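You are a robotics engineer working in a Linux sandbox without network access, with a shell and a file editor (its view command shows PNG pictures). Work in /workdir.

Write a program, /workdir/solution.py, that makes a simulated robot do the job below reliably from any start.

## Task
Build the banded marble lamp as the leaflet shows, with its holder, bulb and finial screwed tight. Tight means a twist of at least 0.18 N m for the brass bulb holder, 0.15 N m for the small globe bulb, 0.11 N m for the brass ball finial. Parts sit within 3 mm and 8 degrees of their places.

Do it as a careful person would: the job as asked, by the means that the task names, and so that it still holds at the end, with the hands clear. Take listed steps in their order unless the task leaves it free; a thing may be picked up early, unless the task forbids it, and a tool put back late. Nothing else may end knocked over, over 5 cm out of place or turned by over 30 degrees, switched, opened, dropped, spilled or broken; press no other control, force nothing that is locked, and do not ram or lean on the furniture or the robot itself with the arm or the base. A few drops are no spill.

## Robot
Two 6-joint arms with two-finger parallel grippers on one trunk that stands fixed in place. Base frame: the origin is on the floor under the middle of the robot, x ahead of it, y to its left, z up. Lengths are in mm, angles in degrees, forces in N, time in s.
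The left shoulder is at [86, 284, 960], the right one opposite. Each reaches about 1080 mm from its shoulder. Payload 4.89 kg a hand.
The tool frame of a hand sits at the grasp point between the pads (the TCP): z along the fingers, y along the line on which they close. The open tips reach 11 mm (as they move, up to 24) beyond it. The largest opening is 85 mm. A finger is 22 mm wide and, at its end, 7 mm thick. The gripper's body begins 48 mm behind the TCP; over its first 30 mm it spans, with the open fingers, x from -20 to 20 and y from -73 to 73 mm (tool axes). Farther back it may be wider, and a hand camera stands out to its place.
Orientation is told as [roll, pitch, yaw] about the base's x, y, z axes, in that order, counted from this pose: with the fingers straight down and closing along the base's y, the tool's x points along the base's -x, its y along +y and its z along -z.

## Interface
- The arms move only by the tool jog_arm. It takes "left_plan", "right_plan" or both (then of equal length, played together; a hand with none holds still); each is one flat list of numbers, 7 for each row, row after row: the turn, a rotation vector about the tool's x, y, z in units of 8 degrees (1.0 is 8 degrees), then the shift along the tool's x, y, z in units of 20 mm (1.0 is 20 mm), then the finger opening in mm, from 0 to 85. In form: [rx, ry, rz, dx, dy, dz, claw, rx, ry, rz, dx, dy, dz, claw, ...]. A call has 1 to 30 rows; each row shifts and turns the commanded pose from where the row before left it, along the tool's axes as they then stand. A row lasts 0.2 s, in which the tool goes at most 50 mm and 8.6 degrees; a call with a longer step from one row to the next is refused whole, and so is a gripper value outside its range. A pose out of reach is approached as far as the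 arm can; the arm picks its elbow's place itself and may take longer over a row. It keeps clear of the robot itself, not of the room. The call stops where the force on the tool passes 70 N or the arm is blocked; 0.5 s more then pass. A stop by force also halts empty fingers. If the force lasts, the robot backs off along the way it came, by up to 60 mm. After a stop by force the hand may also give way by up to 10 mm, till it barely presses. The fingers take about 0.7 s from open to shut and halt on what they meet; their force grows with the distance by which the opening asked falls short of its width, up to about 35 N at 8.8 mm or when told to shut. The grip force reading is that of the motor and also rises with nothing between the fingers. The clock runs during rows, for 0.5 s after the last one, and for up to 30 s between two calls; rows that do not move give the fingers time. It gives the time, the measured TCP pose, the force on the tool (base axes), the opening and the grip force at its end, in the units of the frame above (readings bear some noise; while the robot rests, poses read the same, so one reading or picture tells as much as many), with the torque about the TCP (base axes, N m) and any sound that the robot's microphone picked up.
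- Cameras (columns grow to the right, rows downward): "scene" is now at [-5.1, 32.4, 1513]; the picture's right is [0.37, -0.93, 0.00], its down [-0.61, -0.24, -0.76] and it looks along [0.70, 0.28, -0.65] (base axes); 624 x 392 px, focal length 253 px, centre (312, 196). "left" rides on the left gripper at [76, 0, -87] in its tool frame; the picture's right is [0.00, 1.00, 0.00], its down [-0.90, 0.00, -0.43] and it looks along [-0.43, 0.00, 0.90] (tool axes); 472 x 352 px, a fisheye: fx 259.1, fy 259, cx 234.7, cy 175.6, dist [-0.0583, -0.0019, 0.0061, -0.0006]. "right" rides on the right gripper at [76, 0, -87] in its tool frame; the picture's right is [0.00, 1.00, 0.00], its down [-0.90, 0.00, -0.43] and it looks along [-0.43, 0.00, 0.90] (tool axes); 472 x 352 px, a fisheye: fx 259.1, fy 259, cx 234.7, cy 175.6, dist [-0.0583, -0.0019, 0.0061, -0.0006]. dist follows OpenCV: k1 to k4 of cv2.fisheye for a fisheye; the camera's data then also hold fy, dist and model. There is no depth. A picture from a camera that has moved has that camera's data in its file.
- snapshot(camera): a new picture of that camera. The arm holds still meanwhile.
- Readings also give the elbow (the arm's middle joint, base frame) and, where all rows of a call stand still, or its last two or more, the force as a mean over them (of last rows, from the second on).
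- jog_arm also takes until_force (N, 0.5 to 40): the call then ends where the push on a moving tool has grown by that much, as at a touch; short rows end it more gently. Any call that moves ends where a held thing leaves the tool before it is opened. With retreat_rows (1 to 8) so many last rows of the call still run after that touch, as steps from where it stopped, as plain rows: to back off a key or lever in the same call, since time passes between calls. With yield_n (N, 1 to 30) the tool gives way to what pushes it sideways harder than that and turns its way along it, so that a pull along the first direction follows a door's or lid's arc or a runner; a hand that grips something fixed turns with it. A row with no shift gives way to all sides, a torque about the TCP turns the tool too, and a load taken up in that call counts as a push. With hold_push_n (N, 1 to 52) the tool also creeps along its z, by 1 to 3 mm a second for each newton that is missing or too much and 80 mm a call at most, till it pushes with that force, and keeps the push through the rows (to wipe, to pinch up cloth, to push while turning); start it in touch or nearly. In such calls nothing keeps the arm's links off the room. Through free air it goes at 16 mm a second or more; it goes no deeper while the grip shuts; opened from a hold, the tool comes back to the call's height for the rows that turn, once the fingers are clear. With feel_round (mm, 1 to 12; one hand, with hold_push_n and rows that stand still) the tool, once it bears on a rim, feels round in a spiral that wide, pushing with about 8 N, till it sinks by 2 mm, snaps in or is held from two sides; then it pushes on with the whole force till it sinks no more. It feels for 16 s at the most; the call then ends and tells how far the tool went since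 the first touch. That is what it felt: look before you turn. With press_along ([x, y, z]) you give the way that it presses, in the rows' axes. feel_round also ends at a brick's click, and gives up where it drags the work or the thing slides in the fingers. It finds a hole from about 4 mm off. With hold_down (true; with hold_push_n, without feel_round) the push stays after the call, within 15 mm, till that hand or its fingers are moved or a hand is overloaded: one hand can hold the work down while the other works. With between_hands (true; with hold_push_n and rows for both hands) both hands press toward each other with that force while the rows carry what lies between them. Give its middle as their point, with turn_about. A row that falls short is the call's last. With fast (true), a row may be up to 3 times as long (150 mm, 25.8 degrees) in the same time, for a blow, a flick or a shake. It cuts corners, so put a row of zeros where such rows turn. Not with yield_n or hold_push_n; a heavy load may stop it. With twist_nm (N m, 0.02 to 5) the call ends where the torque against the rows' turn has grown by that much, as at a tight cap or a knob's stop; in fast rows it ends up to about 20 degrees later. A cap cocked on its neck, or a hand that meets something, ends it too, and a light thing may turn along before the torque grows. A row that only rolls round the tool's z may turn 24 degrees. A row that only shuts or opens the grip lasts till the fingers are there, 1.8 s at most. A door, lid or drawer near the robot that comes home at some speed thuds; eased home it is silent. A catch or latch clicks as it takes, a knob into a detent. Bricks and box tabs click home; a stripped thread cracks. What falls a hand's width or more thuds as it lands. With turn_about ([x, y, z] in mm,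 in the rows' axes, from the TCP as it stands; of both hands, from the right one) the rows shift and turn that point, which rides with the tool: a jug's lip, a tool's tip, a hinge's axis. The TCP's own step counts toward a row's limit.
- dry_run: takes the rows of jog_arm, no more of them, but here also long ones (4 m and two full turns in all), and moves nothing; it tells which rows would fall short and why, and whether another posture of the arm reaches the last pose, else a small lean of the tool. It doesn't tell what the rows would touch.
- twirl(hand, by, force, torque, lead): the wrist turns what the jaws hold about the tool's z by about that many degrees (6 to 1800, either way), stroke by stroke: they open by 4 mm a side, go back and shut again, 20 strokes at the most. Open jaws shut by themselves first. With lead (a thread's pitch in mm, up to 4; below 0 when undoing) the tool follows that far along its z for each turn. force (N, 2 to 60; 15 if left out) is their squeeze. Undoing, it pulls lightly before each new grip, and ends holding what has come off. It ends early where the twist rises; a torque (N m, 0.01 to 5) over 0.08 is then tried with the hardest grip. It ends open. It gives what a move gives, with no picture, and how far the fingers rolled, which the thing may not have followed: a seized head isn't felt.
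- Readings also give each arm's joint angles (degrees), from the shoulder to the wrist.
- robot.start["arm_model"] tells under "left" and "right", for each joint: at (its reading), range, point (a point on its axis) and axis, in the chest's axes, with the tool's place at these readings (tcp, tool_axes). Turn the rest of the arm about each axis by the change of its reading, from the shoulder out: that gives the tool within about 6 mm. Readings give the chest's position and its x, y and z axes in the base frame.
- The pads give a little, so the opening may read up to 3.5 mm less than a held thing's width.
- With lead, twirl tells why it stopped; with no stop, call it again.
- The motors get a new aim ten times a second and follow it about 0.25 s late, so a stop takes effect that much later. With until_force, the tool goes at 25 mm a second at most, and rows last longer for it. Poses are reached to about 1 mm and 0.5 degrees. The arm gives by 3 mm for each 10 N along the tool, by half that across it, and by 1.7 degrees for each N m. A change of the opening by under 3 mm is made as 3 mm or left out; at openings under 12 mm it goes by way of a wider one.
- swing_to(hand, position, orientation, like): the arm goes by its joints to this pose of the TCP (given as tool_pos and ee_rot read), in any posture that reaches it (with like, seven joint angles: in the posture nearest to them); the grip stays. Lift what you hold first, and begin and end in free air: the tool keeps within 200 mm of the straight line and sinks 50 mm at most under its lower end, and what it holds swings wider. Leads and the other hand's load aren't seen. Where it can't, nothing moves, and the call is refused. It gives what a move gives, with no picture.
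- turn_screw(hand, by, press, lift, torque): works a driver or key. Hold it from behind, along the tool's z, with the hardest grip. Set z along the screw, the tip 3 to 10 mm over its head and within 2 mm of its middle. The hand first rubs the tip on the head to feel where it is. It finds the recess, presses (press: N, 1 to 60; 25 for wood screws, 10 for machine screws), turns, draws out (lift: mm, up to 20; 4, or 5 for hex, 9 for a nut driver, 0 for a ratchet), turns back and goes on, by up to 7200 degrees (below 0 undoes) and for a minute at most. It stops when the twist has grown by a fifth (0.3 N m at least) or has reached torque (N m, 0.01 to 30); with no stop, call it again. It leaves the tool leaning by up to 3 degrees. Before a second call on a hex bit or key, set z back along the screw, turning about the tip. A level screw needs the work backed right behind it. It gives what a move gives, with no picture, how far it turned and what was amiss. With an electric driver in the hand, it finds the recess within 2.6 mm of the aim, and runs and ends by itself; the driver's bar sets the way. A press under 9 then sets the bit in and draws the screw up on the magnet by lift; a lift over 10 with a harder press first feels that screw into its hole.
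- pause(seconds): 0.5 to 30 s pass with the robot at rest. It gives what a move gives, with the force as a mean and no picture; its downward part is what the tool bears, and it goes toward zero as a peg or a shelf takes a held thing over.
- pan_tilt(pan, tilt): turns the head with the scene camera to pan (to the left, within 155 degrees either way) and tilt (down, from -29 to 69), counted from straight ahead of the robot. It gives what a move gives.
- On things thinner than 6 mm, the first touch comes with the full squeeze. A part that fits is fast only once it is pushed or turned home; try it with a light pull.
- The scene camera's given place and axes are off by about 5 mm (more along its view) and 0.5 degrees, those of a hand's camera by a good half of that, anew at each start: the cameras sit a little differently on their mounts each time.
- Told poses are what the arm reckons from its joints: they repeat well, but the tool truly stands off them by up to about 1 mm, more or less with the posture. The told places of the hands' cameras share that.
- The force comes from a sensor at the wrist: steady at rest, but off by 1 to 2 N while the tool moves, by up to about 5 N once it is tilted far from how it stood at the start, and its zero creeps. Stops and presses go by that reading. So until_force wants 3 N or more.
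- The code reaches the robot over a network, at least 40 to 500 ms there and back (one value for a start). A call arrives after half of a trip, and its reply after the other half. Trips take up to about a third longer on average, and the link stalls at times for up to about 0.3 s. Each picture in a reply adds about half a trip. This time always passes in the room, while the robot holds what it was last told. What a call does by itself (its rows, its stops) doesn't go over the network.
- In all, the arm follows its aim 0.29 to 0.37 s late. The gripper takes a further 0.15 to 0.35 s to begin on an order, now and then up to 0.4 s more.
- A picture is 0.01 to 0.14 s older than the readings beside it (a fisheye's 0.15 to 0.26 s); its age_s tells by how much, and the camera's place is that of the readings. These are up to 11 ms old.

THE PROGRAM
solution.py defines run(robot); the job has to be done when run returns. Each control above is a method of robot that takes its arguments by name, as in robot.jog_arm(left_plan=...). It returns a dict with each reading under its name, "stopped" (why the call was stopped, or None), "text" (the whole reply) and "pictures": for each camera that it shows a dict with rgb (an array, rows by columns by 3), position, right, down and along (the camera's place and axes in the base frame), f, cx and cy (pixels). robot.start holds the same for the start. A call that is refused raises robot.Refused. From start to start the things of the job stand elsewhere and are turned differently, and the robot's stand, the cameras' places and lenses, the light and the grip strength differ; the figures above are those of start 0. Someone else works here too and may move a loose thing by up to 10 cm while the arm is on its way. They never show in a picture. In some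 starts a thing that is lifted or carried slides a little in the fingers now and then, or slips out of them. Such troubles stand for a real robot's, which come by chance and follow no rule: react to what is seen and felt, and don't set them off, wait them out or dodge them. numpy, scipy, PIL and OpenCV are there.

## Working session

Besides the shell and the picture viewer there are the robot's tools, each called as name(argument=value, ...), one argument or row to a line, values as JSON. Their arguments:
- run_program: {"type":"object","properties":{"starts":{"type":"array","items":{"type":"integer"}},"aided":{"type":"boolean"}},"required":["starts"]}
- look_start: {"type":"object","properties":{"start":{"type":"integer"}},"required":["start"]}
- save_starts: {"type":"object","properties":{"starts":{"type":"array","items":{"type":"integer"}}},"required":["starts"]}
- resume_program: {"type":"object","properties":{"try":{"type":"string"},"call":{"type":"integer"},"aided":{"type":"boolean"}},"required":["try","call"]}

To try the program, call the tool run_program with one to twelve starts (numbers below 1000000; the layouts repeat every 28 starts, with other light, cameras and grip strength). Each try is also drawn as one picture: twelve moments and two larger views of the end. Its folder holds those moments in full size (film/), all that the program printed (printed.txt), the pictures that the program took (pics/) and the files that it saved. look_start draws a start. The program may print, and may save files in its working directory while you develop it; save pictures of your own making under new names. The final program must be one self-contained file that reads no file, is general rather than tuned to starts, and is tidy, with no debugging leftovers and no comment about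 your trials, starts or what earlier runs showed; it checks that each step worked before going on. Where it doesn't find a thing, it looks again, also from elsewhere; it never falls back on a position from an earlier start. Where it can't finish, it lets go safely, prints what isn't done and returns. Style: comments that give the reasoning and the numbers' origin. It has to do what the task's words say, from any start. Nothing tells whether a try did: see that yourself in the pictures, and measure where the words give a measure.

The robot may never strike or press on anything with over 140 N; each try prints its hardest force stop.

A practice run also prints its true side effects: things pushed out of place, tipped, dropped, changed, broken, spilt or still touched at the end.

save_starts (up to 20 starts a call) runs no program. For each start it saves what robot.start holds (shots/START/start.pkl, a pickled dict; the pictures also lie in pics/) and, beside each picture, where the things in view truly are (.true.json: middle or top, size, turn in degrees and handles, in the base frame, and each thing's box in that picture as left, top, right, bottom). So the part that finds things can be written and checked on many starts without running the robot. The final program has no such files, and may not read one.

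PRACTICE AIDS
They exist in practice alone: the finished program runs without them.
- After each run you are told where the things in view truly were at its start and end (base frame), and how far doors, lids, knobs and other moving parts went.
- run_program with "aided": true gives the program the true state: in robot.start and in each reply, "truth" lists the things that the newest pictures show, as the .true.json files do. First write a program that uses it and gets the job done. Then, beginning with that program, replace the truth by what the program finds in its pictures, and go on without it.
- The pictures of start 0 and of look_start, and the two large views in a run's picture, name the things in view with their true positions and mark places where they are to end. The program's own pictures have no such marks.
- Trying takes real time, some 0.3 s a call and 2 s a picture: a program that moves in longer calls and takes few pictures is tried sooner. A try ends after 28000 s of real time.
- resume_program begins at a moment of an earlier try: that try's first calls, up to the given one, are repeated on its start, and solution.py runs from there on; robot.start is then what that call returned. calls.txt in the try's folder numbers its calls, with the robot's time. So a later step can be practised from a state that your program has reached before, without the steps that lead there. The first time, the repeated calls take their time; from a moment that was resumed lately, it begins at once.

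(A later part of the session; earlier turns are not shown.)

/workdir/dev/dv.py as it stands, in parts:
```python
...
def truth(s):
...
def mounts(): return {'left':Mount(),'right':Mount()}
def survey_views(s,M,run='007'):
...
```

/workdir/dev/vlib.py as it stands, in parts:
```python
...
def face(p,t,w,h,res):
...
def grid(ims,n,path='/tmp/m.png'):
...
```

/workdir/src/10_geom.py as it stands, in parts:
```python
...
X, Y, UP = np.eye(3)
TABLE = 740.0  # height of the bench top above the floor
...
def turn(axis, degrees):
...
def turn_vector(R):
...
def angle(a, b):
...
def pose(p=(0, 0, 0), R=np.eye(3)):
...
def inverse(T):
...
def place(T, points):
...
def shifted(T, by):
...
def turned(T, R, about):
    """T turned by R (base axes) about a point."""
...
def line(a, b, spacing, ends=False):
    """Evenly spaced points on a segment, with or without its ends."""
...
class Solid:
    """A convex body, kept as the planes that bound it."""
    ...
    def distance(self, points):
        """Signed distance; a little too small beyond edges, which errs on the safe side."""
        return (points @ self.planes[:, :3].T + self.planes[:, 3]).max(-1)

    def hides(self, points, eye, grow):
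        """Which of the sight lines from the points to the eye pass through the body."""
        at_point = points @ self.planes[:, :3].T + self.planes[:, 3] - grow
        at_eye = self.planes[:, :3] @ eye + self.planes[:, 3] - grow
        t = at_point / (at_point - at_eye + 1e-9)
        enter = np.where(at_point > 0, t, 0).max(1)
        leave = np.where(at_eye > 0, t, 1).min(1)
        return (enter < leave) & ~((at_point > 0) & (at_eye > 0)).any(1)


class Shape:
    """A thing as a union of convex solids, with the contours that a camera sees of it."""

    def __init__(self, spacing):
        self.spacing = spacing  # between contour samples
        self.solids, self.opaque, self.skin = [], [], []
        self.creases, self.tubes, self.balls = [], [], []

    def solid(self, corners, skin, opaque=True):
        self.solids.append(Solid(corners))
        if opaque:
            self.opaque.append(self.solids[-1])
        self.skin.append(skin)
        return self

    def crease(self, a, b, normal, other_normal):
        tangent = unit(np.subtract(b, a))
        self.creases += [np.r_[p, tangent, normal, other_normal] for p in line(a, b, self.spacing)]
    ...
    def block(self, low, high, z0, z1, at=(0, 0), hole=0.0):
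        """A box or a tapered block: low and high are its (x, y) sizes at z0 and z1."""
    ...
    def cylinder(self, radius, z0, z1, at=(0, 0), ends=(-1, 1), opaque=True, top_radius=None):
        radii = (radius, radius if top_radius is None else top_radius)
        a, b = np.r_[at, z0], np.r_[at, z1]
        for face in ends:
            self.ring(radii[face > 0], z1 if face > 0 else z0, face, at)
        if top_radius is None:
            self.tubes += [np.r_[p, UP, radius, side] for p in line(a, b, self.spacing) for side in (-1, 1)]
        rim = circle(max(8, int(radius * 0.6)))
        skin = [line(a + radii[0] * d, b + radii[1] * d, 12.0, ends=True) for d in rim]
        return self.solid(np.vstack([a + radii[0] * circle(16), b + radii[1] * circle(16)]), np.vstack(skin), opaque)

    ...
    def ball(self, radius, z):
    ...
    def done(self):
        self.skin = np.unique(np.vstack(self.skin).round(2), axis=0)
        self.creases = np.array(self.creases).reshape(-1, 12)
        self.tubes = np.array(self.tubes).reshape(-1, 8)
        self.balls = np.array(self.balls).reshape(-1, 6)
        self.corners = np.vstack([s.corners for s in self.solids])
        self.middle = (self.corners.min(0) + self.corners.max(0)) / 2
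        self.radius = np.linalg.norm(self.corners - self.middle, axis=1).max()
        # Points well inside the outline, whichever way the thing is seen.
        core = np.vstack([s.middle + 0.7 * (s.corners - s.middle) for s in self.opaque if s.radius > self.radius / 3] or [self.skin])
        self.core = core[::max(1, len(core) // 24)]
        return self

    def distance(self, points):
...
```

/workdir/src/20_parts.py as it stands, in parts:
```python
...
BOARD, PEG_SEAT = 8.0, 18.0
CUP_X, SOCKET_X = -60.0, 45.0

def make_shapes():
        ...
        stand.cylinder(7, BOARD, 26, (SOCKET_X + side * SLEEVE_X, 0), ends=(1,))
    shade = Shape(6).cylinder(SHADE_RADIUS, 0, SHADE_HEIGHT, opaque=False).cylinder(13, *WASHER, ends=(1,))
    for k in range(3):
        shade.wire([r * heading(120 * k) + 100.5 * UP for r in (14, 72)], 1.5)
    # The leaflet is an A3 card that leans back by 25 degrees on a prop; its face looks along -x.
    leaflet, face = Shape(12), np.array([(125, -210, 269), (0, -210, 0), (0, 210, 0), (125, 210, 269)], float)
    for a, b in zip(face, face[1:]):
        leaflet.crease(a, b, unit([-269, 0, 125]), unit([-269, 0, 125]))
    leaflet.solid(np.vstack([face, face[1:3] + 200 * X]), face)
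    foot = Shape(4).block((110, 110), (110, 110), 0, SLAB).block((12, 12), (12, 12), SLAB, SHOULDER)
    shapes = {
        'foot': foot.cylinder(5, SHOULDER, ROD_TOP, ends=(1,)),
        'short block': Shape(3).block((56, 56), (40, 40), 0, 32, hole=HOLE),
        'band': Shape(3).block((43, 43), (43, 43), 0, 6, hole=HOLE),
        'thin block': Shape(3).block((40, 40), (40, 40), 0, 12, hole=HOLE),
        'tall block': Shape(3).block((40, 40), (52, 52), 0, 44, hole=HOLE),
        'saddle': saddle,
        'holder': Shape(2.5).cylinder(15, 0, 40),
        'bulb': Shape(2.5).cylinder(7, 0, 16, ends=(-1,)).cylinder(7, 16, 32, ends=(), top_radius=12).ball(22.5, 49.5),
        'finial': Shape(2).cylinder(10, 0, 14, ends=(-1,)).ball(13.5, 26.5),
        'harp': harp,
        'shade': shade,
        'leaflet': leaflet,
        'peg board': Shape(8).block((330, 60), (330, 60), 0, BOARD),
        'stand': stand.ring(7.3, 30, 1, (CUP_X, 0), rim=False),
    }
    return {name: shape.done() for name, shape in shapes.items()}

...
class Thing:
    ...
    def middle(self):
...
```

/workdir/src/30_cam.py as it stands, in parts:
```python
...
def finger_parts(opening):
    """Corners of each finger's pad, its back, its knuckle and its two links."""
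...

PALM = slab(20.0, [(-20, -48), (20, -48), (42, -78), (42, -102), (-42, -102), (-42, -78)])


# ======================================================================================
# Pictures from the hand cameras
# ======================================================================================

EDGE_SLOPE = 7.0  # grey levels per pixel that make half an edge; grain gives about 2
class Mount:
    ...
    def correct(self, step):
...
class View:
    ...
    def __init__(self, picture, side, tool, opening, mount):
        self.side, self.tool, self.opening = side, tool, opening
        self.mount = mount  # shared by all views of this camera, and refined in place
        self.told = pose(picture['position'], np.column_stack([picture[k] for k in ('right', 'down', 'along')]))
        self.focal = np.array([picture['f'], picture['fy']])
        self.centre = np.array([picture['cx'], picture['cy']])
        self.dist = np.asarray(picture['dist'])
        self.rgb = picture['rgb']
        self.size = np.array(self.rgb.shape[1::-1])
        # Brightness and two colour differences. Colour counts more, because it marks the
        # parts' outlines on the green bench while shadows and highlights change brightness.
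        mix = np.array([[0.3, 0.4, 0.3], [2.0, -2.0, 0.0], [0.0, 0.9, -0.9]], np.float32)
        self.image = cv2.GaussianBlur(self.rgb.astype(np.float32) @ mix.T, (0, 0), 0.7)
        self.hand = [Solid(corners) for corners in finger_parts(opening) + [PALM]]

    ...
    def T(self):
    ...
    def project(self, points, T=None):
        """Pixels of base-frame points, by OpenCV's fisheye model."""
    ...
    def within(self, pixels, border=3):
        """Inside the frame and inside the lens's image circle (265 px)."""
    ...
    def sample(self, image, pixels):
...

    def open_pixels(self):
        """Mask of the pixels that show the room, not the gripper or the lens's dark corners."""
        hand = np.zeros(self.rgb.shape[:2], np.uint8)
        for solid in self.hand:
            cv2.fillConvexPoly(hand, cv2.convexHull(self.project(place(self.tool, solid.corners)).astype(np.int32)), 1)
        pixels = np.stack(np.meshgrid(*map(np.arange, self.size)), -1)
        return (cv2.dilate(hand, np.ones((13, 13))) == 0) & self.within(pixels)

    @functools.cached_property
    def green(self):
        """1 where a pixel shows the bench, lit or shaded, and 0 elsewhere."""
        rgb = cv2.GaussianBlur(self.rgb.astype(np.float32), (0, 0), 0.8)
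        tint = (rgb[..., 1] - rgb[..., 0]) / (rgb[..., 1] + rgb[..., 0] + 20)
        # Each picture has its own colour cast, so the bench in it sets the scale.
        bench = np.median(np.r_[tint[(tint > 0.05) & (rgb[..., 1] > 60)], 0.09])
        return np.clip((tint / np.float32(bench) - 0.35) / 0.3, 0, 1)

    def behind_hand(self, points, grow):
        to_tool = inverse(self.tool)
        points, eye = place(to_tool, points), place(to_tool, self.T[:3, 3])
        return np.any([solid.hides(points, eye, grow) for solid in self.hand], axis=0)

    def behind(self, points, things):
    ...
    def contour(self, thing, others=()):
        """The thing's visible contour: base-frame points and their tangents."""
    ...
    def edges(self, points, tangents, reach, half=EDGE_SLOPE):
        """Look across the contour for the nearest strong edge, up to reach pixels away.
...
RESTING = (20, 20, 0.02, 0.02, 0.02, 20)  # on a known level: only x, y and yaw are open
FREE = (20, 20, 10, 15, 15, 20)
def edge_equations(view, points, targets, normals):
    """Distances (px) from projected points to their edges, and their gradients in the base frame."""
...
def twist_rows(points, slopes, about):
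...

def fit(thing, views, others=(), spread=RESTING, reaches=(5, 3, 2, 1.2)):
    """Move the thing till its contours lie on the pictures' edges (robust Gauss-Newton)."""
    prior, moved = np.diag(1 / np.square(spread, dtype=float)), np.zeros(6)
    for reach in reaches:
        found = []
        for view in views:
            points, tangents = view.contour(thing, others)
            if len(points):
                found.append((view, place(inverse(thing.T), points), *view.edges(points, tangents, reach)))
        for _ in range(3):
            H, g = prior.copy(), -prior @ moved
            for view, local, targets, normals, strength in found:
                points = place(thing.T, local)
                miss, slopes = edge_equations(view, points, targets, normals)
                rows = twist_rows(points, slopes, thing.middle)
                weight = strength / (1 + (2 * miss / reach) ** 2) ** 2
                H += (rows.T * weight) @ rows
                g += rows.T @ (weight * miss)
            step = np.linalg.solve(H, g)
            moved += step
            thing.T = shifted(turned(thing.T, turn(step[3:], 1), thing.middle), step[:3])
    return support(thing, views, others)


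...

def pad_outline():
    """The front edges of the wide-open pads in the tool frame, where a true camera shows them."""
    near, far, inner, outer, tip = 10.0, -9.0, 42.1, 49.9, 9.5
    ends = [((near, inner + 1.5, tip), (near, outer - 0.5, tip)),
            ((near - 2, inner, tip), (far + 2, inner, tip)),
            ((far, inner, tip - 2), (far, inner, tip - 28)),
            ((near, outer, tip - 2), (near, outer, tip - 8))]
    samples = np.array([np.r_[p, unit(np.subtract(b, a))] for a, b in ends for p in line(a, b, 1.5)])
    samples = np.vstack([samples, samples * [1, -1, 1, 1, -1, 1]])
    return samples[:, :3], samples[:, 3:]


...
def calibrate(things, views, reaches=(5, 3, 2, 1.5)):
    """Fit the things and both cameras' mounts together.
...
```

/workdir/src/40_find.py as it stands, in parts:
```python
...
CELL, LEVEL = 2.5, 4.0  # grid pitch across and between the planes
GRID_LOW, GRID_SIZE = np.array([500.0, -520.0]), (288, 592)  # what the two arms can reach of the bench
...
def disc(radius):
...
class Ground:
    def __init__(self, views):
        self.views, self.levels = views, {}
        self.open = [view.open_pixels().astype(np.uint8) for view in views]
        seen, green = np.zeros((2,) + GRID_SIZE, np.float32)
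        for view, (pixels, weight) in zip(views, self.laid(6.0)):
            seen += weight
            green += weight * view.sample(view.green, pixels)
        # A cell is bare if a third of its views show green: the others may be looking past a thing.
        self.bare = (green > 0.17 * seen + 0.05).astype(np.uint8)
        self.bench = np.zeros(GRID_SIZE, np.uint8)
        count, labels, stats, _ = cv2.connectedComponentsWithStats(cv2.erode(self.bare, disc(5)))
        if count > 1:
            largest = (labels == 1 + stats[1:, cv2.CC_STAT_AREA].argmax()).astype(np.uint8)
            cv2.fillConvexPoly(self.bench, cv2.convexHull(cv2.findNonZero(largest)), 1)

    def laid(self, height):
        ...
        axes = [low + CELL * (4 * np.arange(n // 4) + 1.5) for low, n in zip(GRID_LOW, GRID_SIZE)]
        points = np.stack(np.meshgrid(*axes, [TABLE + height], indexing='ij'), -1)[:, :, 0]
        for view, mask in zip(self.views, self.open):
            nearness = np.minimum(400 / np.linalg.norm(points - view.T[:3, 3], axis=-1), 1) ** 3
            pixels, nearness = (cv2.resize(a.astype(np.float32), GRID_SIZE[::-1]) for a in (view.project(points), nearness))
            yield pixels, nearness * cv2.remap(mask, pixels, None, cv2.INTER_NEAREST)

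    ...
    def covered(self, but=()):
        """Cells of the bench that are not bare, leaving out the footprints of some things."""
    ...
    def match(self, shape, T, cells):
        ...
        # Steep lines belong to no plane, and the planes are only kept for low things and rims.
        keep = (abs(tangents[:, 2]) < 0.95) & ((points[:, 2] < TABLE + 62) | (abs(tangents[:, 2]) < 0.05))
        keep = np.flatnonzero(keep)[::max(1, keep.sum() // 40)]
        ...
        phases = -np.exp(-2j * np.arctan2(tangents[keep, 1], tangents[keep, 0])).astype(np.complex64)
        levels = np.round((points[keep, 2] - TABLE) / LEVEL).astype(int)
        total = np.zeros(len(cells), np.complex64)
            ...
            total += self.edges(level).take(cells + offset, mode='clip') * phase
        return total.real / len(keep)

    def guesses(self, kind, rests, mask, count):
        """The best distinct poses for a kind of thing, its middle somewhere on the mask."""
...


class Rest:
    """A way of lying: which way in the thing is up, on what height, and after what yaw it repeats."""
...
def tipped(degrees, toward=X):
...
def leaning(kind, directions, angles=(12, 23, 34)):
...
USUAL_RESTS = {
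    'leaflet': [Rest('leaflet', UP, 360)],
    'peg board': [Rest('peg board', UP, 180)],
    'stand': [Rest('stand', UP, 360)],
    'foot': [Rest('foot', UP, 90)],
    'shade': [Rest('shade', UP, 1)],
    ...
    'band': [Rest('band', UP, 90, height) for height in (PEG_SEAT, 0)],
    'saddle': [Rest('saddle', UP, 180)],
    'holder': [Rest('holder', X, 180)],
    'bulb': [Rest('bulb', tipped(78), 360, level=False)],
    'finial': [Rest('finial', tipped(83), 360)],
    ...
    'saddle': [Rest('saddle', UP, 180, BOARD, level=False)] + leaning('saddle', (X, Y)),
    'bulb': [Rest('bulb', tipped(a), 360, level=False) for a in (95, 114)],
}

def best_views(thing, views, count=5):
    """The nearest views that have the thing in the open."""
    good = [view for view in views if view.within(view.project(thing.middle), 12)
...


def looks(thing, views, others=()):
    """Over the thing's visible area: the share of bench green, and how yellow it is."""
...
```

View /tmp/m.png

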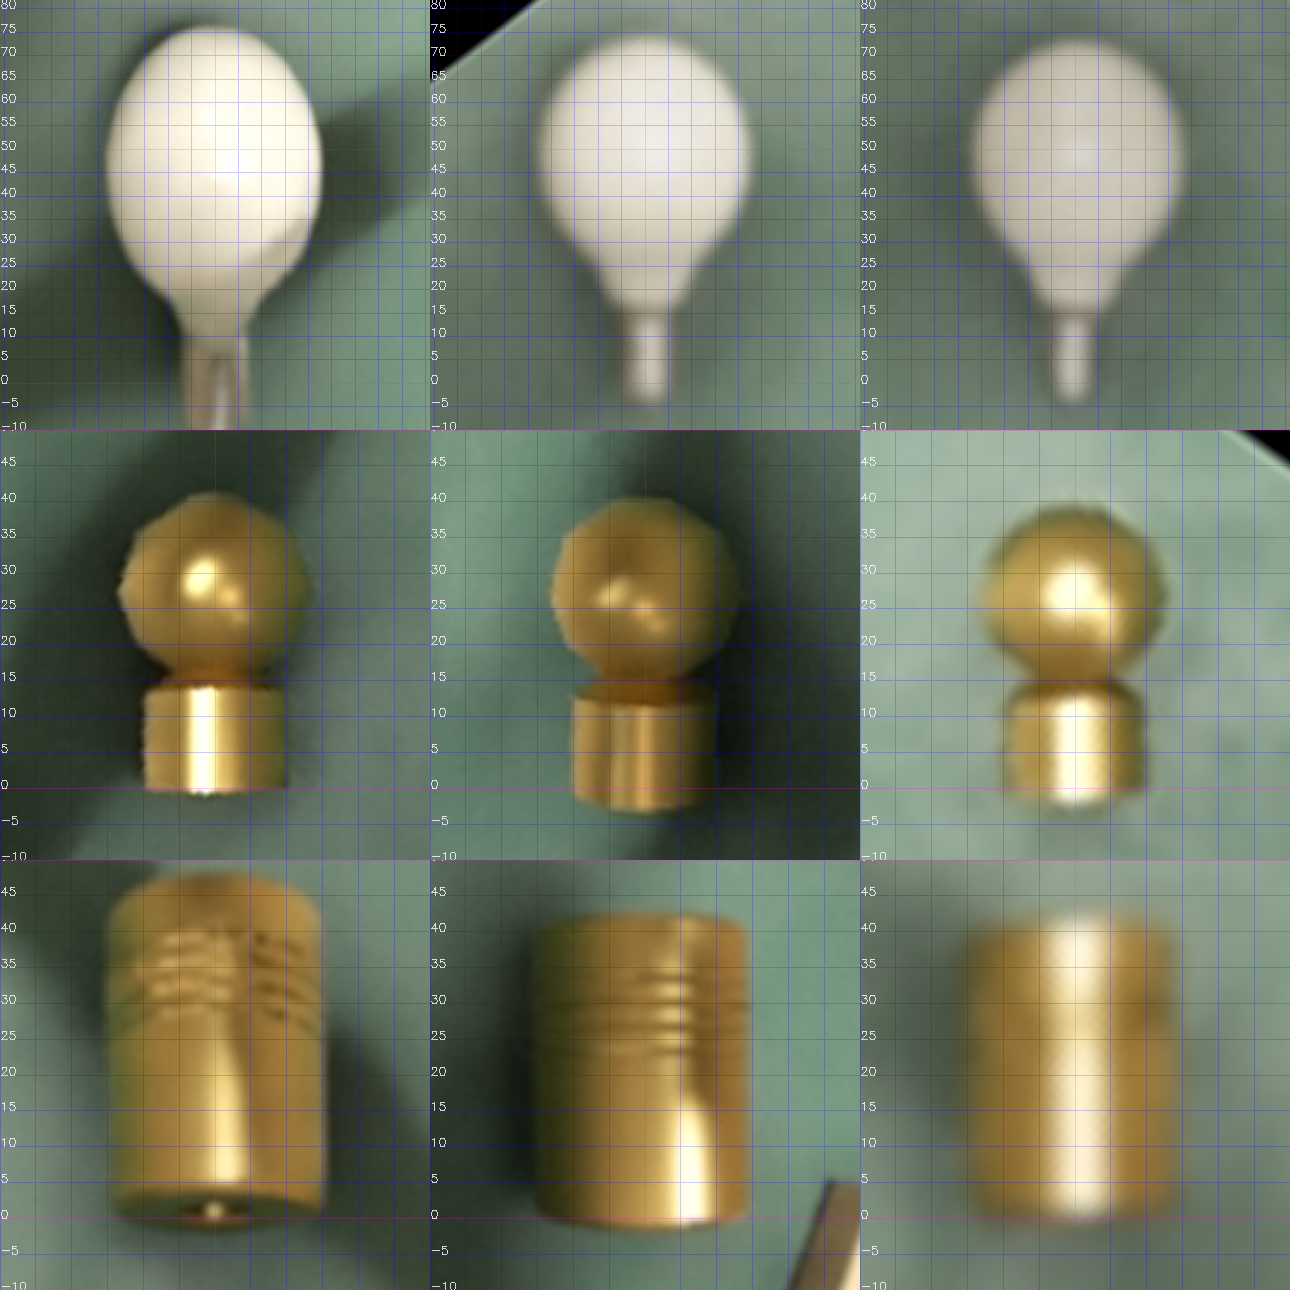

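```bash
cd /workdir/dev; python3 - <<'E'
s=open('/workdir/src/20_parts.py').read()
s=s.replace("Shape(2.5).cylinder(7, 0, 16, ends=(-1,)).cylinder(7, 16, 32, ends=(), top_radius=12).ball(22.5, 49.5)","Shape(2.5).cylinder(7, 0, 18, ends=(-1,)).cylinder(8, 18, 30, ends=(), top_radius=12).ball(22.4, GLOBE)")
s=s.replace("Shape(2).cylinder(10, 0, 14, ends=(-1,)).ball(13.5, 26.5)","Shape(2).cylinder(10, 0, 12).ball(13.3, KNOB)")
s=s.replace("CUP_X, SOCKET_X","GLOBE, KNOB = 49.5, 26.5  # centres of the bulb's globe and the finial's ball\nCUP_X, SOCKET_X",1)
open('/workdir/src/20_parts.py','w').write(s)

s=open('/workdir/src/10_geom.py').read()
s=s.replace("""        if top_radius is None:
            self.tubes += [np.r_[p, UP, radius, side] for p in line(a, b, self.spacing) for side in (-1, 1)]
""","""        self.tubes += [np.r_[p, UP, np.interp(p[2], (z0, z1), radii), side] for p in line(a, b, self.spacing) for side in (-1, 1)]
""")
open('/workdir/src/10_geom.py','w').write(s)

s=open('/workdir/src/30_cam.py').read()
a=s.index('def fit(');b=s.index('def pad_outline')
s=s[:a]+'''def fit(group, views, others=(), spread=RESTING, reaches=(5, 3, 2, 1.2), frame=None):
    """Move things as one body till their contours lie on the pictures' edges (robust Gauss-Newton).

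    The spread holds along the axes and about the origin of frame; by default these are the
    base axes and the first thing's middle.
    """
    frame = pose(group[0].middle) if frame is None else frame
    axes = np.kron(np.eye(2), frame[:3, :3])
    prior, moved = axes @ np.diag(1 / np.square(spread, dtype=float)) @ axes.T, np.zeros(6)
    for reach in reaches:
        found = []
        for view, thing in itertools.product(views, group):
            points, tangents = view.contour(thing, others)
            if len(points):
                found.append((view, thing, place(inverse(thing.T), points), *view.edges(points, tangents, reach)))
        for _ in range(2):
            H, g, about = prior.copy(), -prior @ moved, frame[:3, 3] + moved[:3]
            for view, thing, local, targets, normals, strength in found:
                points = place(thing.T, local)
                miss, slopes = edge_equations(view, points, targets, normals)
                rows = twist_rows(points, slopes, about)
                weight = strength / (1 + (2 * miss / reach) ** 2) ** 2
                H += (rows.T * weight) @ rows
                g += rows.T @ (weight * miss)
            step = np.linalg.solve(H, g)
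            moved += step
            for thing in group:
                thing.T = shifted(turned(thing.T, turn(step[3:], 1), about), step[:3])
    return support(group, views, others)


def support(group, views, others=()):
    """The share of the visible contour that lies on an edge, or None if too little of it is in view."""
    marks = [np.zeros(0)]
    for view, thing in itertools.product(views, group):
        points, tangents = view.contour(thing, others)
        if len(points):
            targets, _, strength = view.edges(points, tangents, 1.5)
            marks.append(strength * np.exp(-0.5 * ((targets - view.project(points)) ** 2).sum(-1)))
    marks = np.concatenate(marks)
    return marks.mean() if len(marks) >= 12 else None


'''+s[b:]
open('/workdir/src/30_cam.py','w').write(s)

s=open('/workdir/src/40_find.py').read()
s=s.replace("""        levels = np.round((points""","""        # Each direction counts alike, so that a long board is also placed by its short ends.
        weights = 1 / (np.maximum(np.outer(phases, phases.conj()).real, 0) ** 2).sum(1)
        phases *= weights / weights.sum()
        levels = np.round((points""").replace("return total.real / len(keep)","return total.real")
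s=s.replace("""    'bulb': [Rest('bulb', tipped(a), 360, level=False) for a in (95, 114)],
""","""    'bulb': [Rest('bulb', tipped(a), 360, level=False) for a in (95, 114)],
""")
s+='''MARBLE = ('short block', 'tall block', 'thin block', 'bulb')
LARGE = ('leaflet', 'peg board', 'stand', 'foot', 'shade')
KIT = LARGE + ('short block', 'tall block', 'thin block', 'thin block', 'band', 'band', 'band', 'saddle', 'holder', 'bulb', 'finial')
TRUSTED = 0.42  # right poses score 0.5 to 0.85; wrong ones that nothing else rules out stay under 0.4


def merit(thing, views, others):
    """Edge support, less what speaks against it: bench showing through, or the wrong colour."""
    share = support([thing], views, others)
    if share is None:
        return None
    green, yellow = looks(thing, views, others)
    if thing.kind in LARGE + ('harp',):
        return share
    off_colour = yellow - 0.08 if thing.kind in MARBLE else (0.05 if thing.kind == 'saddle' else 0.12) - yellow
    return share - 1.5 * max(green - 0.04, 0) - 3 * max(off_colour, 0)


def settle(thing, views, others):
    """Fit a loose thing to the views and score it."""
    views = best_views(thing, views)
    if thing.kind == 'shade':
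        turn_spokes(thing, views[:2], others)
    fit([thing], views, others, RESTING if thing.level else FREE)
    thing.score = merit(thing, views, others)
    return thing.score


def turn_spokes(shade, views, others):
    trials = [Thing('shade', shade.T @ pose(R=turn(UP, yaw))) for yaw in range(0, 120, 5)]
    others = [thing for thing in others if thing is not shade]
    shade.T = max(trials, key=lambda trial: support([trial], views, others) or 0).T


def overlap(a, b):
    """How deep two things reach into each other."""
    if np.linalg.norm(a.middle - b.middle) > a.shape.radius + b.shape.radius:
        return -np.inf
    return max(-q.shape.distance(place(inverse(q.T) @ p.T, np.vstack([p.shape.skin, p.shape.core]))).min()
               for p, q in ((a, b), (b, a)))


def missing(things):
    kinds = list(KIT)
    for thing in things:
        if thing.kind in kinds:
            kinds.remove(thing.kind)
    return kinds


def search(ground, things, kinds, rests):
    """Add to things those of the kinds that the views show, the surest first."""
    guesses = []
    for kind in dict.fromkeys(kinds):
        on_board = kind in ('band', 'saddle') or rests is not USUAL_RESTS
        mask = ground.covered([t for t in things if t.kind in (('leaflet', 'foot', 'shade') if on_board else LARGE)])
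        if kind in ('leaflet', 'shade'):  # their middles may show bench, or lie beyond it
            mask = cv2.dilate(mask, disc(70))
            mask[::2] = mask[:, ::2] = 0
        guesses += ground.guesses(kind, rests.get(kind, ()), mask, 2 if kind in LARGE else 3 + 2 * kinds.count(kind))
    guesses = [guess for guess in guesses if settle(guess, ground.views, things) is not None]
    for guess in sorted(guesses, key=lambda g: -g.score):
        if guess.kind in missing(things) and all(overlap(guess, thing) < 3.5 for thing in things):
            # Scored again, since what was accepted meanwhile may hide a part of it.
            if (settle(guess, ground.views, things) or 0) > TRUSTED:
                things.append(guess)


def take_stock(ground, things):
    """Look for whatever of the kit is not among things."""
    for kind in LARGE:
        if kind in missing(things):
            search(ground, things, [kind], USUAL_RESTS)
    search(ground, things, [kind for kind in missing(things) if kind not in LARGE], USUAL_RESTS)


'''
open('/workdir/src/40_find.py','w').write(s)
s=open('/workdir/src/40_find.py').read()
s=s.replace("""    'saddle': [Rest('saddle', UP, 180)],""","""    'saddle': [Rest('saddle', UP, 180), Rest('saddle', UP, 180, 11, level=False)] + leaning('saddle', (X, Y)),""")
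s=s.replace("""    'bulb': [Rest('bulb', tipped(78), 360, level=False)],""","""    'bulb': [Rest('bulb', tipped(a), 360, level=a == 78) for a in (78, 95, 114)],""")
open('/workdir/src/40_find.py','w').write(s)
E
cat > t11.py <<'E'
from dv import *
for s in map(int,sys.argv[1:]):
    M=mounts();V=survey_views(s,M);t0=time.time();calibrate([],V,(5,4,2));G=Ground(V);TR=truth(s);TH=[]
    take_stock(G,TH);t1=time.time();calibrate([t for t in TH if t.kind!='leaflet'],V,(2,1.5))
    o=[]
    for t in TH:
        if t.kind=='leaflet':continue
        a=min([a for a in TR if a['kind']==t.kind],key=lambda a:np.linalg.norm(t.middle-a['centre']));e=t.middle-a['centre']
        if t.kind=='peg board':e[2]=0
        tl=angle(t.T[:3,2],UP)-a['tilt']
        if np.linalg.norm(e)>2 or abs(tl)>3 or t.score<.55:o.append(f'{t.kind} {t.score:.2f} {e.round(1)} {tl:.0f}')
    print(s,f'{t1-t0:.0f}+{time.time()-t1:.0f}s','MISSING',missing(TH),*o,sep=' | ')
    pickle.dump(({h:M[h].error for h in M},[(t.kind,t.T,t.level) for t in TH]),open(f'/tmp/w{s}.pkl','wb'))
E
export OMP_NUM_THREADS=1 OPENBLAS_NUM_THREADS=1; python3 t11.py 0 1 2 3 4 5 & python3 t11.py 6 7 8 9 10 11; wait
```

```text
0 | 18+1s | MISSING | ['short block'] | bulb 0.63 [ 1.2  1.9 -0.7] 0
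1 | 19+1s | MISSING | ['short block'] | saddle 0.73 [-1.1 -0.3 -1.9] 2
2 | 18+1s | MISSING | ['short block', 'finial']
3 | 15+1s | MISSING | ['short block']
4 | 16+1s | MISSING | ['short block', 'finial'] | saddle 0.71 [-1.5  1.9 -1.1] 1 | thin block 0.82 [-1.4  1.5  0. ] 0
5 | 17+1s | MISSING | ['short block', 'finial']
6 | 19+1s | MISSING | ['short block', 'finial'] | saddle 0.72 [-1.6 -0.4 -2.4] 0 | tall block 0.68 [-2.2 -0.1 -0. ] 0 | bulb 0.52 [-0.3 -0.5 -0.7] 0
7 | 18+1s | MISSING | ['short block']
8 | 20+1s | MISSING | ['short block']
9 | 15+1s | MISSING | ['short block', 'finial'] | band 0.55 [-0.2  0.3 -0. ] 0
10 | 17+1s | MISSING | ['short block', 'finial'] | saddle 0.74 [-0.4 -2.  -0. ] 0
11 | 16+1s | MISSING | ['short block']
```

```bash
cd /workdir/dev; cat >> dv.py <<'E'
def world(s):
    E,TT=pickle.load(open(f'/tmp/w{s}.pkl','rb'));M=mounts()
    for h in M: M[h].correct(E[h])
    return M,survey_views(s,M),[Thing(*a) for a in TT]
E
cat > t12.py <<'E'
from dv import *
M,V,TH=world(2);G=Ground(V)
for k in('short block','finial'):
    tr=[a for a in truth(2) if a['kind']==k][0]['centre']
    for g in G.guesses(k,USUAL_RESTS[k],G.covered([t for t in TH if t.kind in LARGE]),8):
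        sc=g.score;settle(g,V,TH);print(k,round(sc,2),g.middle-tr,g.score,looks(g,best_views(g,V),TH),max(overlap(g,t) for t in TH))
E
python3 t12.py
```

```text
short block 0.28 [ -26.16 -402.51    0.  ] -0.36506396722726786 (np.float32(0.407662), np.float64(0.05686606631063561)) 12.100249941538499
short block 0.27 [-95.69 277.68  -0.  ] -0.5622798553250234 (np.float32(0.53544706), np.float64(0.02956392932246003)) 8.01243547716929
short block 0.27 [-72.46  61.24   0.  ] -0.684239919633049 (np.float32(0.5970991), np.float64(0.05564319266547555)) 14.012529611356698
short block 0.26 [-138.52  205.48   -0.  ] -0.21386628294661741 (np.float32(0.24929552), np.float64(0.1146832921522285)) 13.999354228016227
short block 0.26 [-76.32 179.97   0.  ] -0.5894357979560197 (np.float32(0.5389548), np.float64(0.05732423128097033)) 14.008942854084054
short block 0.25 [-94.46 294.03   0.  ] -0.5676724490338091 (np.float32(0.55893725), np.float64(0.01110105165231618)) 11.991541715546676
short block 0.24 [-75.08 138.19   0.  ] -0.5960726959625842 (np.float32(0.54613525), np.float64(0.06757993231892498)) 14.007435936847884
short block 0.23 [ 20.32 -55.74   0.  ] -0.8831688922929819 (np.float32(0.7271203), np.float64(-0.0028997162327633625)) 11.996785434687888
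finial 0.43 [-225.42  559.47    0.16] 0.24877599095127412 (np.float32(0.010160088), np.float64(0.023485692585218466)) 5.561888090110879
finial 0.41 [-88.96 525.98   0.16] 0.23370335290519406 (np.float32(0.0), np.float64(0.019987285514128178)) 5.561889113988034
finial 0.41 [-229.82  550.73    0.16] 0.1567071193560322 (np.float32(0.047533426), np.float64(0.019125937190317827)) 5.444552043914985
finial 0.4 [-94.   540.62   0.16] 0.18375044880610059 (np.float32(0.016854048), np.float64(0.017490479779314682)) 5.561189745593269
finial 0.4 [-214.64  555.73    0.16] 0.1645496597464563 (np.float32(0.030243114), np.float64(0.01973452063384862)) 5.562008959775763
finial 0.4 [-219.88  545.78    0.16] 0.193599003638105 (np.float32(0.0), np.float64(0.02232665633283977)) 5.5617262676244845
finial 0.4 [-1.04 -0.4   0.16] 0.6726062597134604 (np.float32(0.0016850139), np.float64(0.2762122942177902)) -inf
finial 0.39 [-83.48 535.9    0.16] 0.2020489967796832 (np.float32(0.025837183), np.float64(0.016391077851344426)) 5.562368002876348
```

```bash
cd /workdir/dev; python3 - <<'E'
s=open('/workdir/src/40_find.py').read()
s=s.replace("keep = (abs(tangents[:, 2]) < 0.95) &","keep = (abs(tangents[:, 2]) < 0.7) &")
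s=s.replace("""        return total.real
""","""        score = total.real.copy()
        if len(shape.opaque) == len(shape.solids) and shape.radius < 60:  # no bench shows through these
            inside = np.round(place(T, shape.core[::1 + len(shape.core) // 9])[:, :2] / CELL).astype(int) @ [GRID_SIZE[1], 1]
            score -= 0.5 * self.bare.take(cells + inside[:, None], mode='clip').mean(0)
        return score
""")
s=s.replace("""    search(ground, things, [kind for kind in missing(things) if kind not in LARGE], USUAL_RESTS)
""","""    # Each round leaves less bench unexplained, and so fewer false leads for the next.
    for _ in range(3):
        search(ground, things, [kind for kind in missing(things) if kind not in LARGE], USUAL_RESTS)
""")
s=s.replace("""        on_board = kind in ('band', 'saddle') or rests is not USUAL_RESTS
        mask = ground.covered([t for t in things if t.kind in (('leaflet', 'foot', 'shade') if on_board else LARGE)])
""","""        # Bands and the saddle may lie on something flat, and the saddle may cover a thin block.
        shared = {'band': ('peg board',), 'saddle': ('peg board', 'stand', 'thin block'), 'thin block': ('saddle',)}
        mask = ground.covered([thing for thing in things if thing.kind not in shared.get(kind, ())])
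""")
open('/workdir/src/40_find.py','w').write(s)
E
export OMP_NUM_THREADS=1 OPENBLAS_NUM_THREADS=1; python3 t11.py 0 1 2 3 4 5 & python3 t11.py 6 7 8 9 10 11; wait; python3 -m cProfile -s tottime t11.py 3 | head -30
```

```text
6 | 16+1s | MISSING | [] | saddle 0.72 [-1.6 -0.4 -2.3] 0 | tall block 0.68 [-2.1 -0.1 -0. ] 0 | bulb 0.54 [-1.7  4.9  6.4] 35
7 | 18+1s | MISSING | ['stand', 'thin block', 'band'] | peg board 0.56 [  20.3 -689.1    0. ] 0 | band 0.46 [  13.5 -117.9  -18. ] 0 | band 0.60 [  30.3 -114.5  -18. ] 0
8 | 14+1s | MISSING | []
9 | 16+1s | MISSING | ['leaflet'] | band 0.55 [-0.2  0.2 -0. ] 0
10 | 15+1s | MISSING | [] | saddle 0.74 [-0.4 -2.  -0. ] 0
11 | 16+1s | MISSING | ['leaflet']
0 | 15+1s | MISSING | [] | bulb 0.63 [ 1.2  1.9 -0.7] 0
1 | 15+1s | MISSING | [] | saddle 0.72 [-1.1 -0.2 -1.9] 2
2 | 16+1s | MISSING | ['leaflet']
3 | 14+1s | MISSING | []
4 | 20+0s | MISSING | ['stand', 'holder', 'bulb'] | saddle 0.71 [-1.5  1.9 -1.1] 1 | thin block 0.82 [-1.4  1.5  0. ] 0 | finial 0.46 [ -46.6 -316.3    0.2] 0
5 | 15+1s | MISSING | []
3 | 15+1s | MISSING | []
         2657645 function calls (2642448 primitive calls) in 16.426 seconds

   Ordered by: internal time

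   ncalls  tottime  percall  cumtime  percall filename:lineno(function)
   197632    2.089    0.000    2.089    0.000 {method 'reduce' of 'numpy.ufunc' objects}
    46428    2.015    0.000    3.174    0.000 <string>:104(hides)
     1079    1.377    0.001    5.900    0.005 <string>:652(match)
    50339    1.317    0.000    1.317    0.000 {method 'take' of 'numpy.ndarray' objects}
     3756    1.073    0.000    1.073    0.000 {remap}
     2496    0.835    0.000    2.189    0.001 <string>:444(edges)
    13805    0.812    0.000    0.838    0.000 <string>:375(project)
       13    0.515    0.040    6.742    0.519 <string>:674(guesses)
    49747    0.422    0.000    2.721    0.000 <string>:629(edges)
      546    0.351    0.001    0.351    0.001 {Sobel}
    53698    0.335    0.000    0.357    0.000 <string>:59(place)
     3645    0.310    0.000    0.713    0.000 <string>:195(contours)
     1092    0.309    0.000    0.463    0.000 <string>:637(<genexpr>)
     2915    0.237    0.000    0.885    0.000 <string>:417(behind)
      572    0.205    0.000    0.205    0.000 {resize}
     2566    0.191    0.000    4.596    0.002 <string>:429(contour)
     7795    0.170    0.000    0.170    0.000 <string>:24(cross)
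      819    0.155    0.000    0.155    0.000 {transform}
     3903    0.132    0.000    0.298    0.000 <string>:385(within)
      308    0.130    0.000    0.768    0.002 <string>:620(laid)
     9297    0.123    0.000    0.172    0.000 _stride_tricks_impl.py:340(_broadcast_to)
     3308    0.120    0.000    0.455    0.000 <string>:475(edge_equations)
     7081    0.118    0.000    0.163    0.000 _index_tricks_impl.py:344(__getitem__)
     1896    0.117    0.000    0.117    0.000 {Rodrigues}
```

```bash
cd /workdir/dev; python3 - <<'E'
s=open('/workdir/src/10_geom.py').read()
a=s.index("        # Points well inside the outline");b=s.index("        return self\n\n    def distance(self, points):\n        return np.min")
s=s[:a]+"""        # Points a few millimetres under the surface: no bench can show where they are.
        half = np.ptp(self.corners, axis=0) / 2
        core = self.middle + (self.skin - self.middle) * np.maximum(1 - 5 / half, 0.3)
        core = core[self.distance(core) < -1]
        self.core = core[np.random.default_rng(0).permutation(len(core))[:30]]
"""+s[b:]
open('/workdir/src/10_geom.py','w').write(s)
s=open('/workdir/src/20_parts.py').read()
s=s.replace("leaflet.solid(np.vstack([face, face[1:3] + 200 * X]), face)","leaflet.solid(np.vstack([face, face[1:3] + 200 * X]), np.vstack([line(face[i - 1], face[i], 15) for i in range(4)]))")
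open('/workdir/src/20_parts.py','w').write(s)
s=open('/workdir/src/30_cam.py').read()
s=s.replace("    def open_pixels(self):","    @functools.cached_property\n    def open(self):").replace("        return (cv2.dilate(hand, np.ones((13, 13))) == 0) & self.within(pixels)","        return ((cv2.dilate(hand, np.ones((13, 13))) == 0) & self.within(pixels)).astype(np.uint8)")
s=s.replace("""        to_tool = inverse(self.tool)
        points, eye = place(to_tool, points), place(to_tool, self.T[:3, 3])
        return np.any([solid.hides(points, eye, grow) for solid in self.hand], axis=0)
""","""        hidden = np.zeros(len(points), bool)
        near = np.flatnonzero(self.sample(self.open, self.project(points)) == 0) if len(points) else ()
        if len(near):
            to_tool = inverse(self.tool)
            points, eye = place(to_tool, points[near]), place(to_tool, self.T[:3, 3])
            hidden[near] = np.any([solid.hides(points, eye, grow) for solid in self.hand], axis=0)
        return hidden
""")
s=s.replace("self.hand = [Solid(corners) for corners in finger_parts(opening) + [PALM]]","self.hand = gripper(round(opening))")
s=s.replace("""(-42, -102), (-42, -78)])
""","""(-42, -102), (-42, -78)])


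@functools.cache
def gripper(opening):
    return [Solid(corners) for corners in finger_parts(opening) + [PALM]]
""")
s=s.replace("""        at_point = points @ self.planes[:, :3].T + self.planes[:, 3] - grow""","XX") 
open('/workdir/src/30_cam.py','w').write(s)
s=open('/workdir/src/10_geom.py').read()
a=s.index("        at_point = points @ self.planes");b=s.index("class Shape")
s=s[:a]+"""        at_point = self.planes[:, :3] @ points.T + (self.planes[:, 3:] - grow)
        at_eye = self.planes[:, :3] @ eye + (self.planes[:, 3] - grow)
        t = at_point / (at_point - at_eye[:, None] + 1e-9)
        facing = at_eye > 0
        # A line is inside after crossing the last plane turned from the eye, till it crosses one facing it.
        enter = np.where(at_point[~facing] > 0, t[~facing], 0).max(0, initial=0)
        leave = np.where(at_point[facing] > 0, -1, t[facing]).min(0, initial=1)
        return enter < leave


"""+s[b:]
s=s.replace("return (points @ self.planes[:, :3].T + self.planes[:, 3]).max(-1)","return (self.planes[:, :3] @ points.T + self.planes[:, 3:]).max(0)")
open('/workdir/src/10_geom.py','w').write(s)

s=open('/workdir/src/40_find.py').read()
s=s.replace("        self.open = [view.open_pixels().astype(np.uint8) for view in views]\n","")
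s=s.replace("for view, mask in zip(self.views, self.open):","for view in self.views:").replace("cv2.remap(mask, pixels","cv2.remap(view.open, pixels")
a=s.index("        score = total.real.copy()");b=s.index("    def guesses")
s=s[:a]+"""        score, inside = total.real.copy(), place(T, shape.core)
        inside = inside[inside[:, 2] < TABLE + 50][:8 if shape.radius < 60 else None]
        if len(inside) and len(shape.opaque) == len(shape.solids):
            offsets = np.round(inside[:, :2] / CELL).astype(int) @ [GRID_SIZE[1], 1]
            score -= 0.7 * self.bare.take(cells + offsets[:, None], mode='clip').mean(0)
        return score

"""+s[b:]
a=s.index('    """The nearest views that have');b=s.index("def looks")
s=s[:a]+'''    """The views that show most of the thing, and show it largest."""
    core, worth = place(thing.T, thing.shape.core), {}
    for view in views:
        share = (view.within(view.project(core)) & ~view.behind_hand(core, 2)).mean()
        if share > 0.25:
            worth[view] = share / np.linalg.norm(view.T[:3, 3] - thing.middle)
    return sorted(worth, key=worth.get, reverse=True)[:count]


'''+s[b:]
s=s.replace("""    if thing.kind in LARGE + ('harp',):
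        return share
    off_colour = yellow - 0.08 if thing.kind in MARBLE else (0.05 if thing.kind == 'saddle' else 0.12) - yellow
""","""    if thing.kind in ('shade', 'harp'):  # the bench shows through these anyway
        return share
    off_colour = yellow - 0.08 if thing.kind in MARBLE else LEAST_YELLOW.get(thing.kind, -1) - yellow
""").replace("LARGE = (","LEAST_YELLOW = {'band': 0.12, 'holder': 0.15, 'finial': 0.15, 'saddle': 0.05}  # flat brass may glare white\nLARGE = (",1)
s=s.replace("sorted(guesses, key=lambda g: -g.score)","sorted(guesses, key=lambda g: -g.score - 0.05 * g.level)")
s=s.replace("2 if kind in LARGE else 3 + 2 * kinds.count(kind)","3 if kind in LARGE else 2 + 2 * kinds.count(kind)")
open('/workdir/src/40_find.py','w').write(s)
E
export OMP_NUM_THREADS=1 OPENBLAS_NUM_THREADS=1; python3 t11.py 0 1 2 3 4 5 & python3 t11.py 6 7 8 9 10 11; wait
```

```text
0 | 15+1s | MISSING | [] | bulb 0.62 [ 1.2  1.9 -0.7] 0
1 | 14+1s | MISSING | [] | saddle 0.75 [-1.1 -0.2 -1.9] 2
2 | 14+1s | MISSING | []
3 | 14+1s | MISSING | []
4 | 14+0s | MISSING | [] | saddle 0.71 [-1.5  1.9 -0.9] 1 | thin block 0.82 [-1.3  1.5  0. ] 0
5 | 14+1s | MISSING | []
6 | 15+1s | MISSING | ['thin block'] | saddle 0.72 [-1.6 -0.4 -2. ] 1 | bulb 0.52 [-0.1 -0.5 -0.7] 0
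7 | 14+1s | MISSING | []
8 | 14+1s | MISSING | []
9 | 13+1s | MISSING | [] | band 0.55 [-0.2  0.3 -0. ] 0
10 | 14+0s | MISSING | [] | saddle 0.74 [-0.4 -2.  -0. ] 0
11 | 13+1s | MISSING | [] | saddle 0.71 [ 0.5  0.1 -5. ] -7
```

```bash
cd /workdir/dev
python3 - <<'E'
import pickle,numpy as np
for s in (0,1,5,9,20):
    d=pickle.load(open(f'/workdir/shots/{s}/start.pkl','rb'))
    print(d['chest position'] if 'chest position' in d else [k for k in d],d['left_tool_pos'],d['right_tool_pos'],d['left_ee_rot'],[j['point'] for j in d['arm_model']['left']['joints']][:2] if 'joints' in d['arm_model']['left'] else d['arm_model']['left'].keys())
print(d['arm_model']['left'])
E
python3 - <<'E'
import cv2,glob
from vlib import grid
f=sorted(glob.glob('/workdir/runs/008_start16/film/*.png'));ims=[cv2.imread(x)[...,::-1] for x in (f[3],f[6])];print(ims[0].shape);grid(ims,2)
E
```

```text
[-0.1, 0.1, 959.8] [684.0, 401.3, 1075.1] [549.9, -108.8, 1048.7] [0.0, 0.0, 0.0] dict_keys(['at', 'range', 'point', 'axis', 'slides', 'tcp', 'tool_axes'])
[0.0, -0.2, 960.0] [580.1, 380.3, 1002.0] [633.9, -184.6, 1035.6] [0.0, 0.0, -0.1] dict_keys(['at', 'range', 'point', 'axis', 'slides', 'tcp', 'tool_axes'])
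[0.1, -0.1, 959.9] [492.5, 366.3, 1092.5] [548.0, -117.1, 1058.3] [-0.1, 0.0, 0.0] dict_keys(['at', 'range', 'point', 'axis', 'slides', 'tcp', 'tool_axes'])
[0.1, -0.1, 959.9] [678.1, 374.2, 1033.8] [647.7, -228.8, 1092.9] [0.0, 0.0, 0.0] dict_keys(['at', 'range', 'point', 'axis', 'slides', 'tcp', 'tool_axes'])
[0.1, -0.0, 960.0] [526.2, 505.3, 1051.7] [551.0, -101.2, 1012.2] [0.0, 0.0, -0.1] dict_keys(['at', 'range', 'point', 'axis', 'slides', 'tcp', 'tool_axes'])
{'at': [-26.82, -3.65, 0.0, 106.99, 103.33, 90.0, -26.86], 'range': [[-170.0, 170.0], [-95.0, 112.0], [0.0, 0.0], [2.0, 164.0], [-66.0, 273.0], [-170.0, 170.0], [-175.0, 175.0]], 'point': [[60.0, 420.0, 0.0], [122.3, 296.8, 0.0], [122.3, 296.8, 0.0], [39.0, 401.5, 424.1], [379.4, 573.7, 333.7], [436.7, 460.3, 333.7], [525.9, 505.4, 233.6]], 'axis': [[0.0, 0.0, -1.0], [-0.4513, 0.8924, 0.0], [0.0, 0.0, 0.0], [-0.4513, 0.8924, 0.0], [0.4513, -0.8924, 0.0], [0.8924, 0.4513, -0.0003], [0.0003, 0.0001, 1.0]], 'slides': [False, False, False, False, False, False, False], 'tcp': [525.9, 505.4, 91.6], 'tool_axes': [[-1.0, 0.0005, 0.0003], [0.0005, 1.0, -0.0001], [-0.0003, -0.0001, -1.0]]}
(400, 640, 3)
```

View /tmp/m.png

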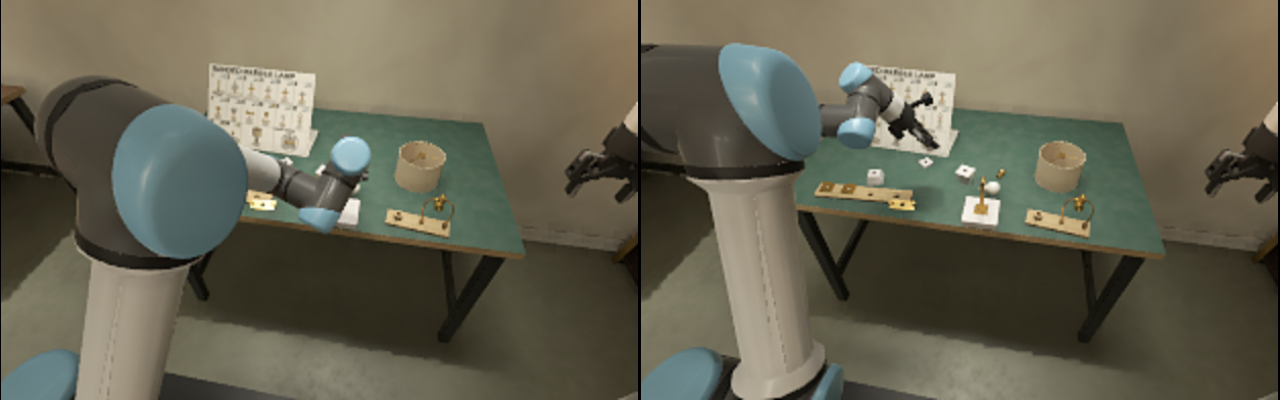

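```bash
cd /workdir/dev; cat > t13.py <<'E'
from dv import *
A=[]
for s in range(0,12,2):
    for h in('left','right'):
        a=np.array([(lambda T:np.r_[T[:3,3],turn_vector(T[:3,:3])])(inverse(v.tool)@v.told) for v in survey_views(s,mounts()) if v.side==h]);print(s,h,a.mean(0),a.std(0));A.append(a.mean(0))
print(turn(np.mean(A,0)[3:],1).round(5).tolist())
print({k:v for k,v in pickle.load(open('/workdir/runs/007_start0/log.pkl','rb'))[1][3].items() if k!='rgb'})
E
python3 t13.py; grep -m3 -i "stop" /workdir/runs/008_start16/calls.txt; head -5 /workdir/runs/008_start16/calls.txt
```

```text
0 left [ 76.41   0.09 -86.83 -20.   -19.94  88.35] [0.28 0.28 0.19 0.03 0.04 0.05]
0 right [ 75.67  -0.   -86.23 -20.02 -19.95  88.36] [0.28 0.59 0.27 0.06 0.04 0.02]
2 left [ 76.46  -0.08 -86.78 -19.99 -20.    88.41] [0.19 0.19 0.15 0.03 0.04 0.04]
2 right [ 75.91   0.06 -86.28 -19.98 -20.01  88.44] [0.32 0.36 0.15 0.03 0.05 0.03]
4 left [ 76.44  -0.01 -86.83 -19.97 -19.92  88.37] [0.23 0.13 0.18 0.07 0.05 0.03]
4 right [ 75.95  -0.21 -86.23 -19.95 -19.92  88.36] [0.28 0.44 0.18 0.08 0.08 0.04]
6 left [ 76.41  -0.03 -86.8  -19.92 -20.01  88.37] [0.15 0.19 0.13 0.05 0.06 0.04]
6 right [ 76.69  -0.12 -86.43 -19.9  -20.    88.38] [0.27 0.38 0.24 0.04 0.06 0.02]
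8 left [ 76.3    0.13 -86.89 -19.94 -19.99  88.46] [0.27 0.12 0.11 0.03 0.03 0.05]
8 right [ 76.17  -0.42 -86.41 -19.95 -20.03  88.45] [0.34 0.16 0.21 0.04 0.03 0.04]
10 left [ 76.24  -0.07 -86.79 -19.99 -20.02  88.38] [0.18 0.13 0.12 0.06 0.04 0.02]
10 right [ 76.48   0.63 -86.3  -19.99 -20.05  88.39] [0.48 0.41 0.16 0.05 0.03 0.02]
[[-0.00026, -0.9028, -0.43006], [1.0, -0.00017, -0.00024], [0.00015, -0.43006, 0.9028]]
{'position': array([ 769.3,  705.1, 1112.6]), 'right': array([0.94, 0.34, 0.  ]), 'down': array([ 0.28, -0.77,  0.58]), 'along': array([ 0.2 , -0.54, -0.81]), 'f': 259.1, 'cx': 234.7, 'cy': 175.6, 'fy': 259.0, 'dist': array([-0.06, -0.  ,  0.01, -0.  ]), 'model': 'fisheye', 'age_s': 0.183}
1 2.3 s jog_arm
2 3.9 s jog_arm
3 6.1 s jog_arm
4 7.9 s jog_arm
5 8.1 s snapshot
```

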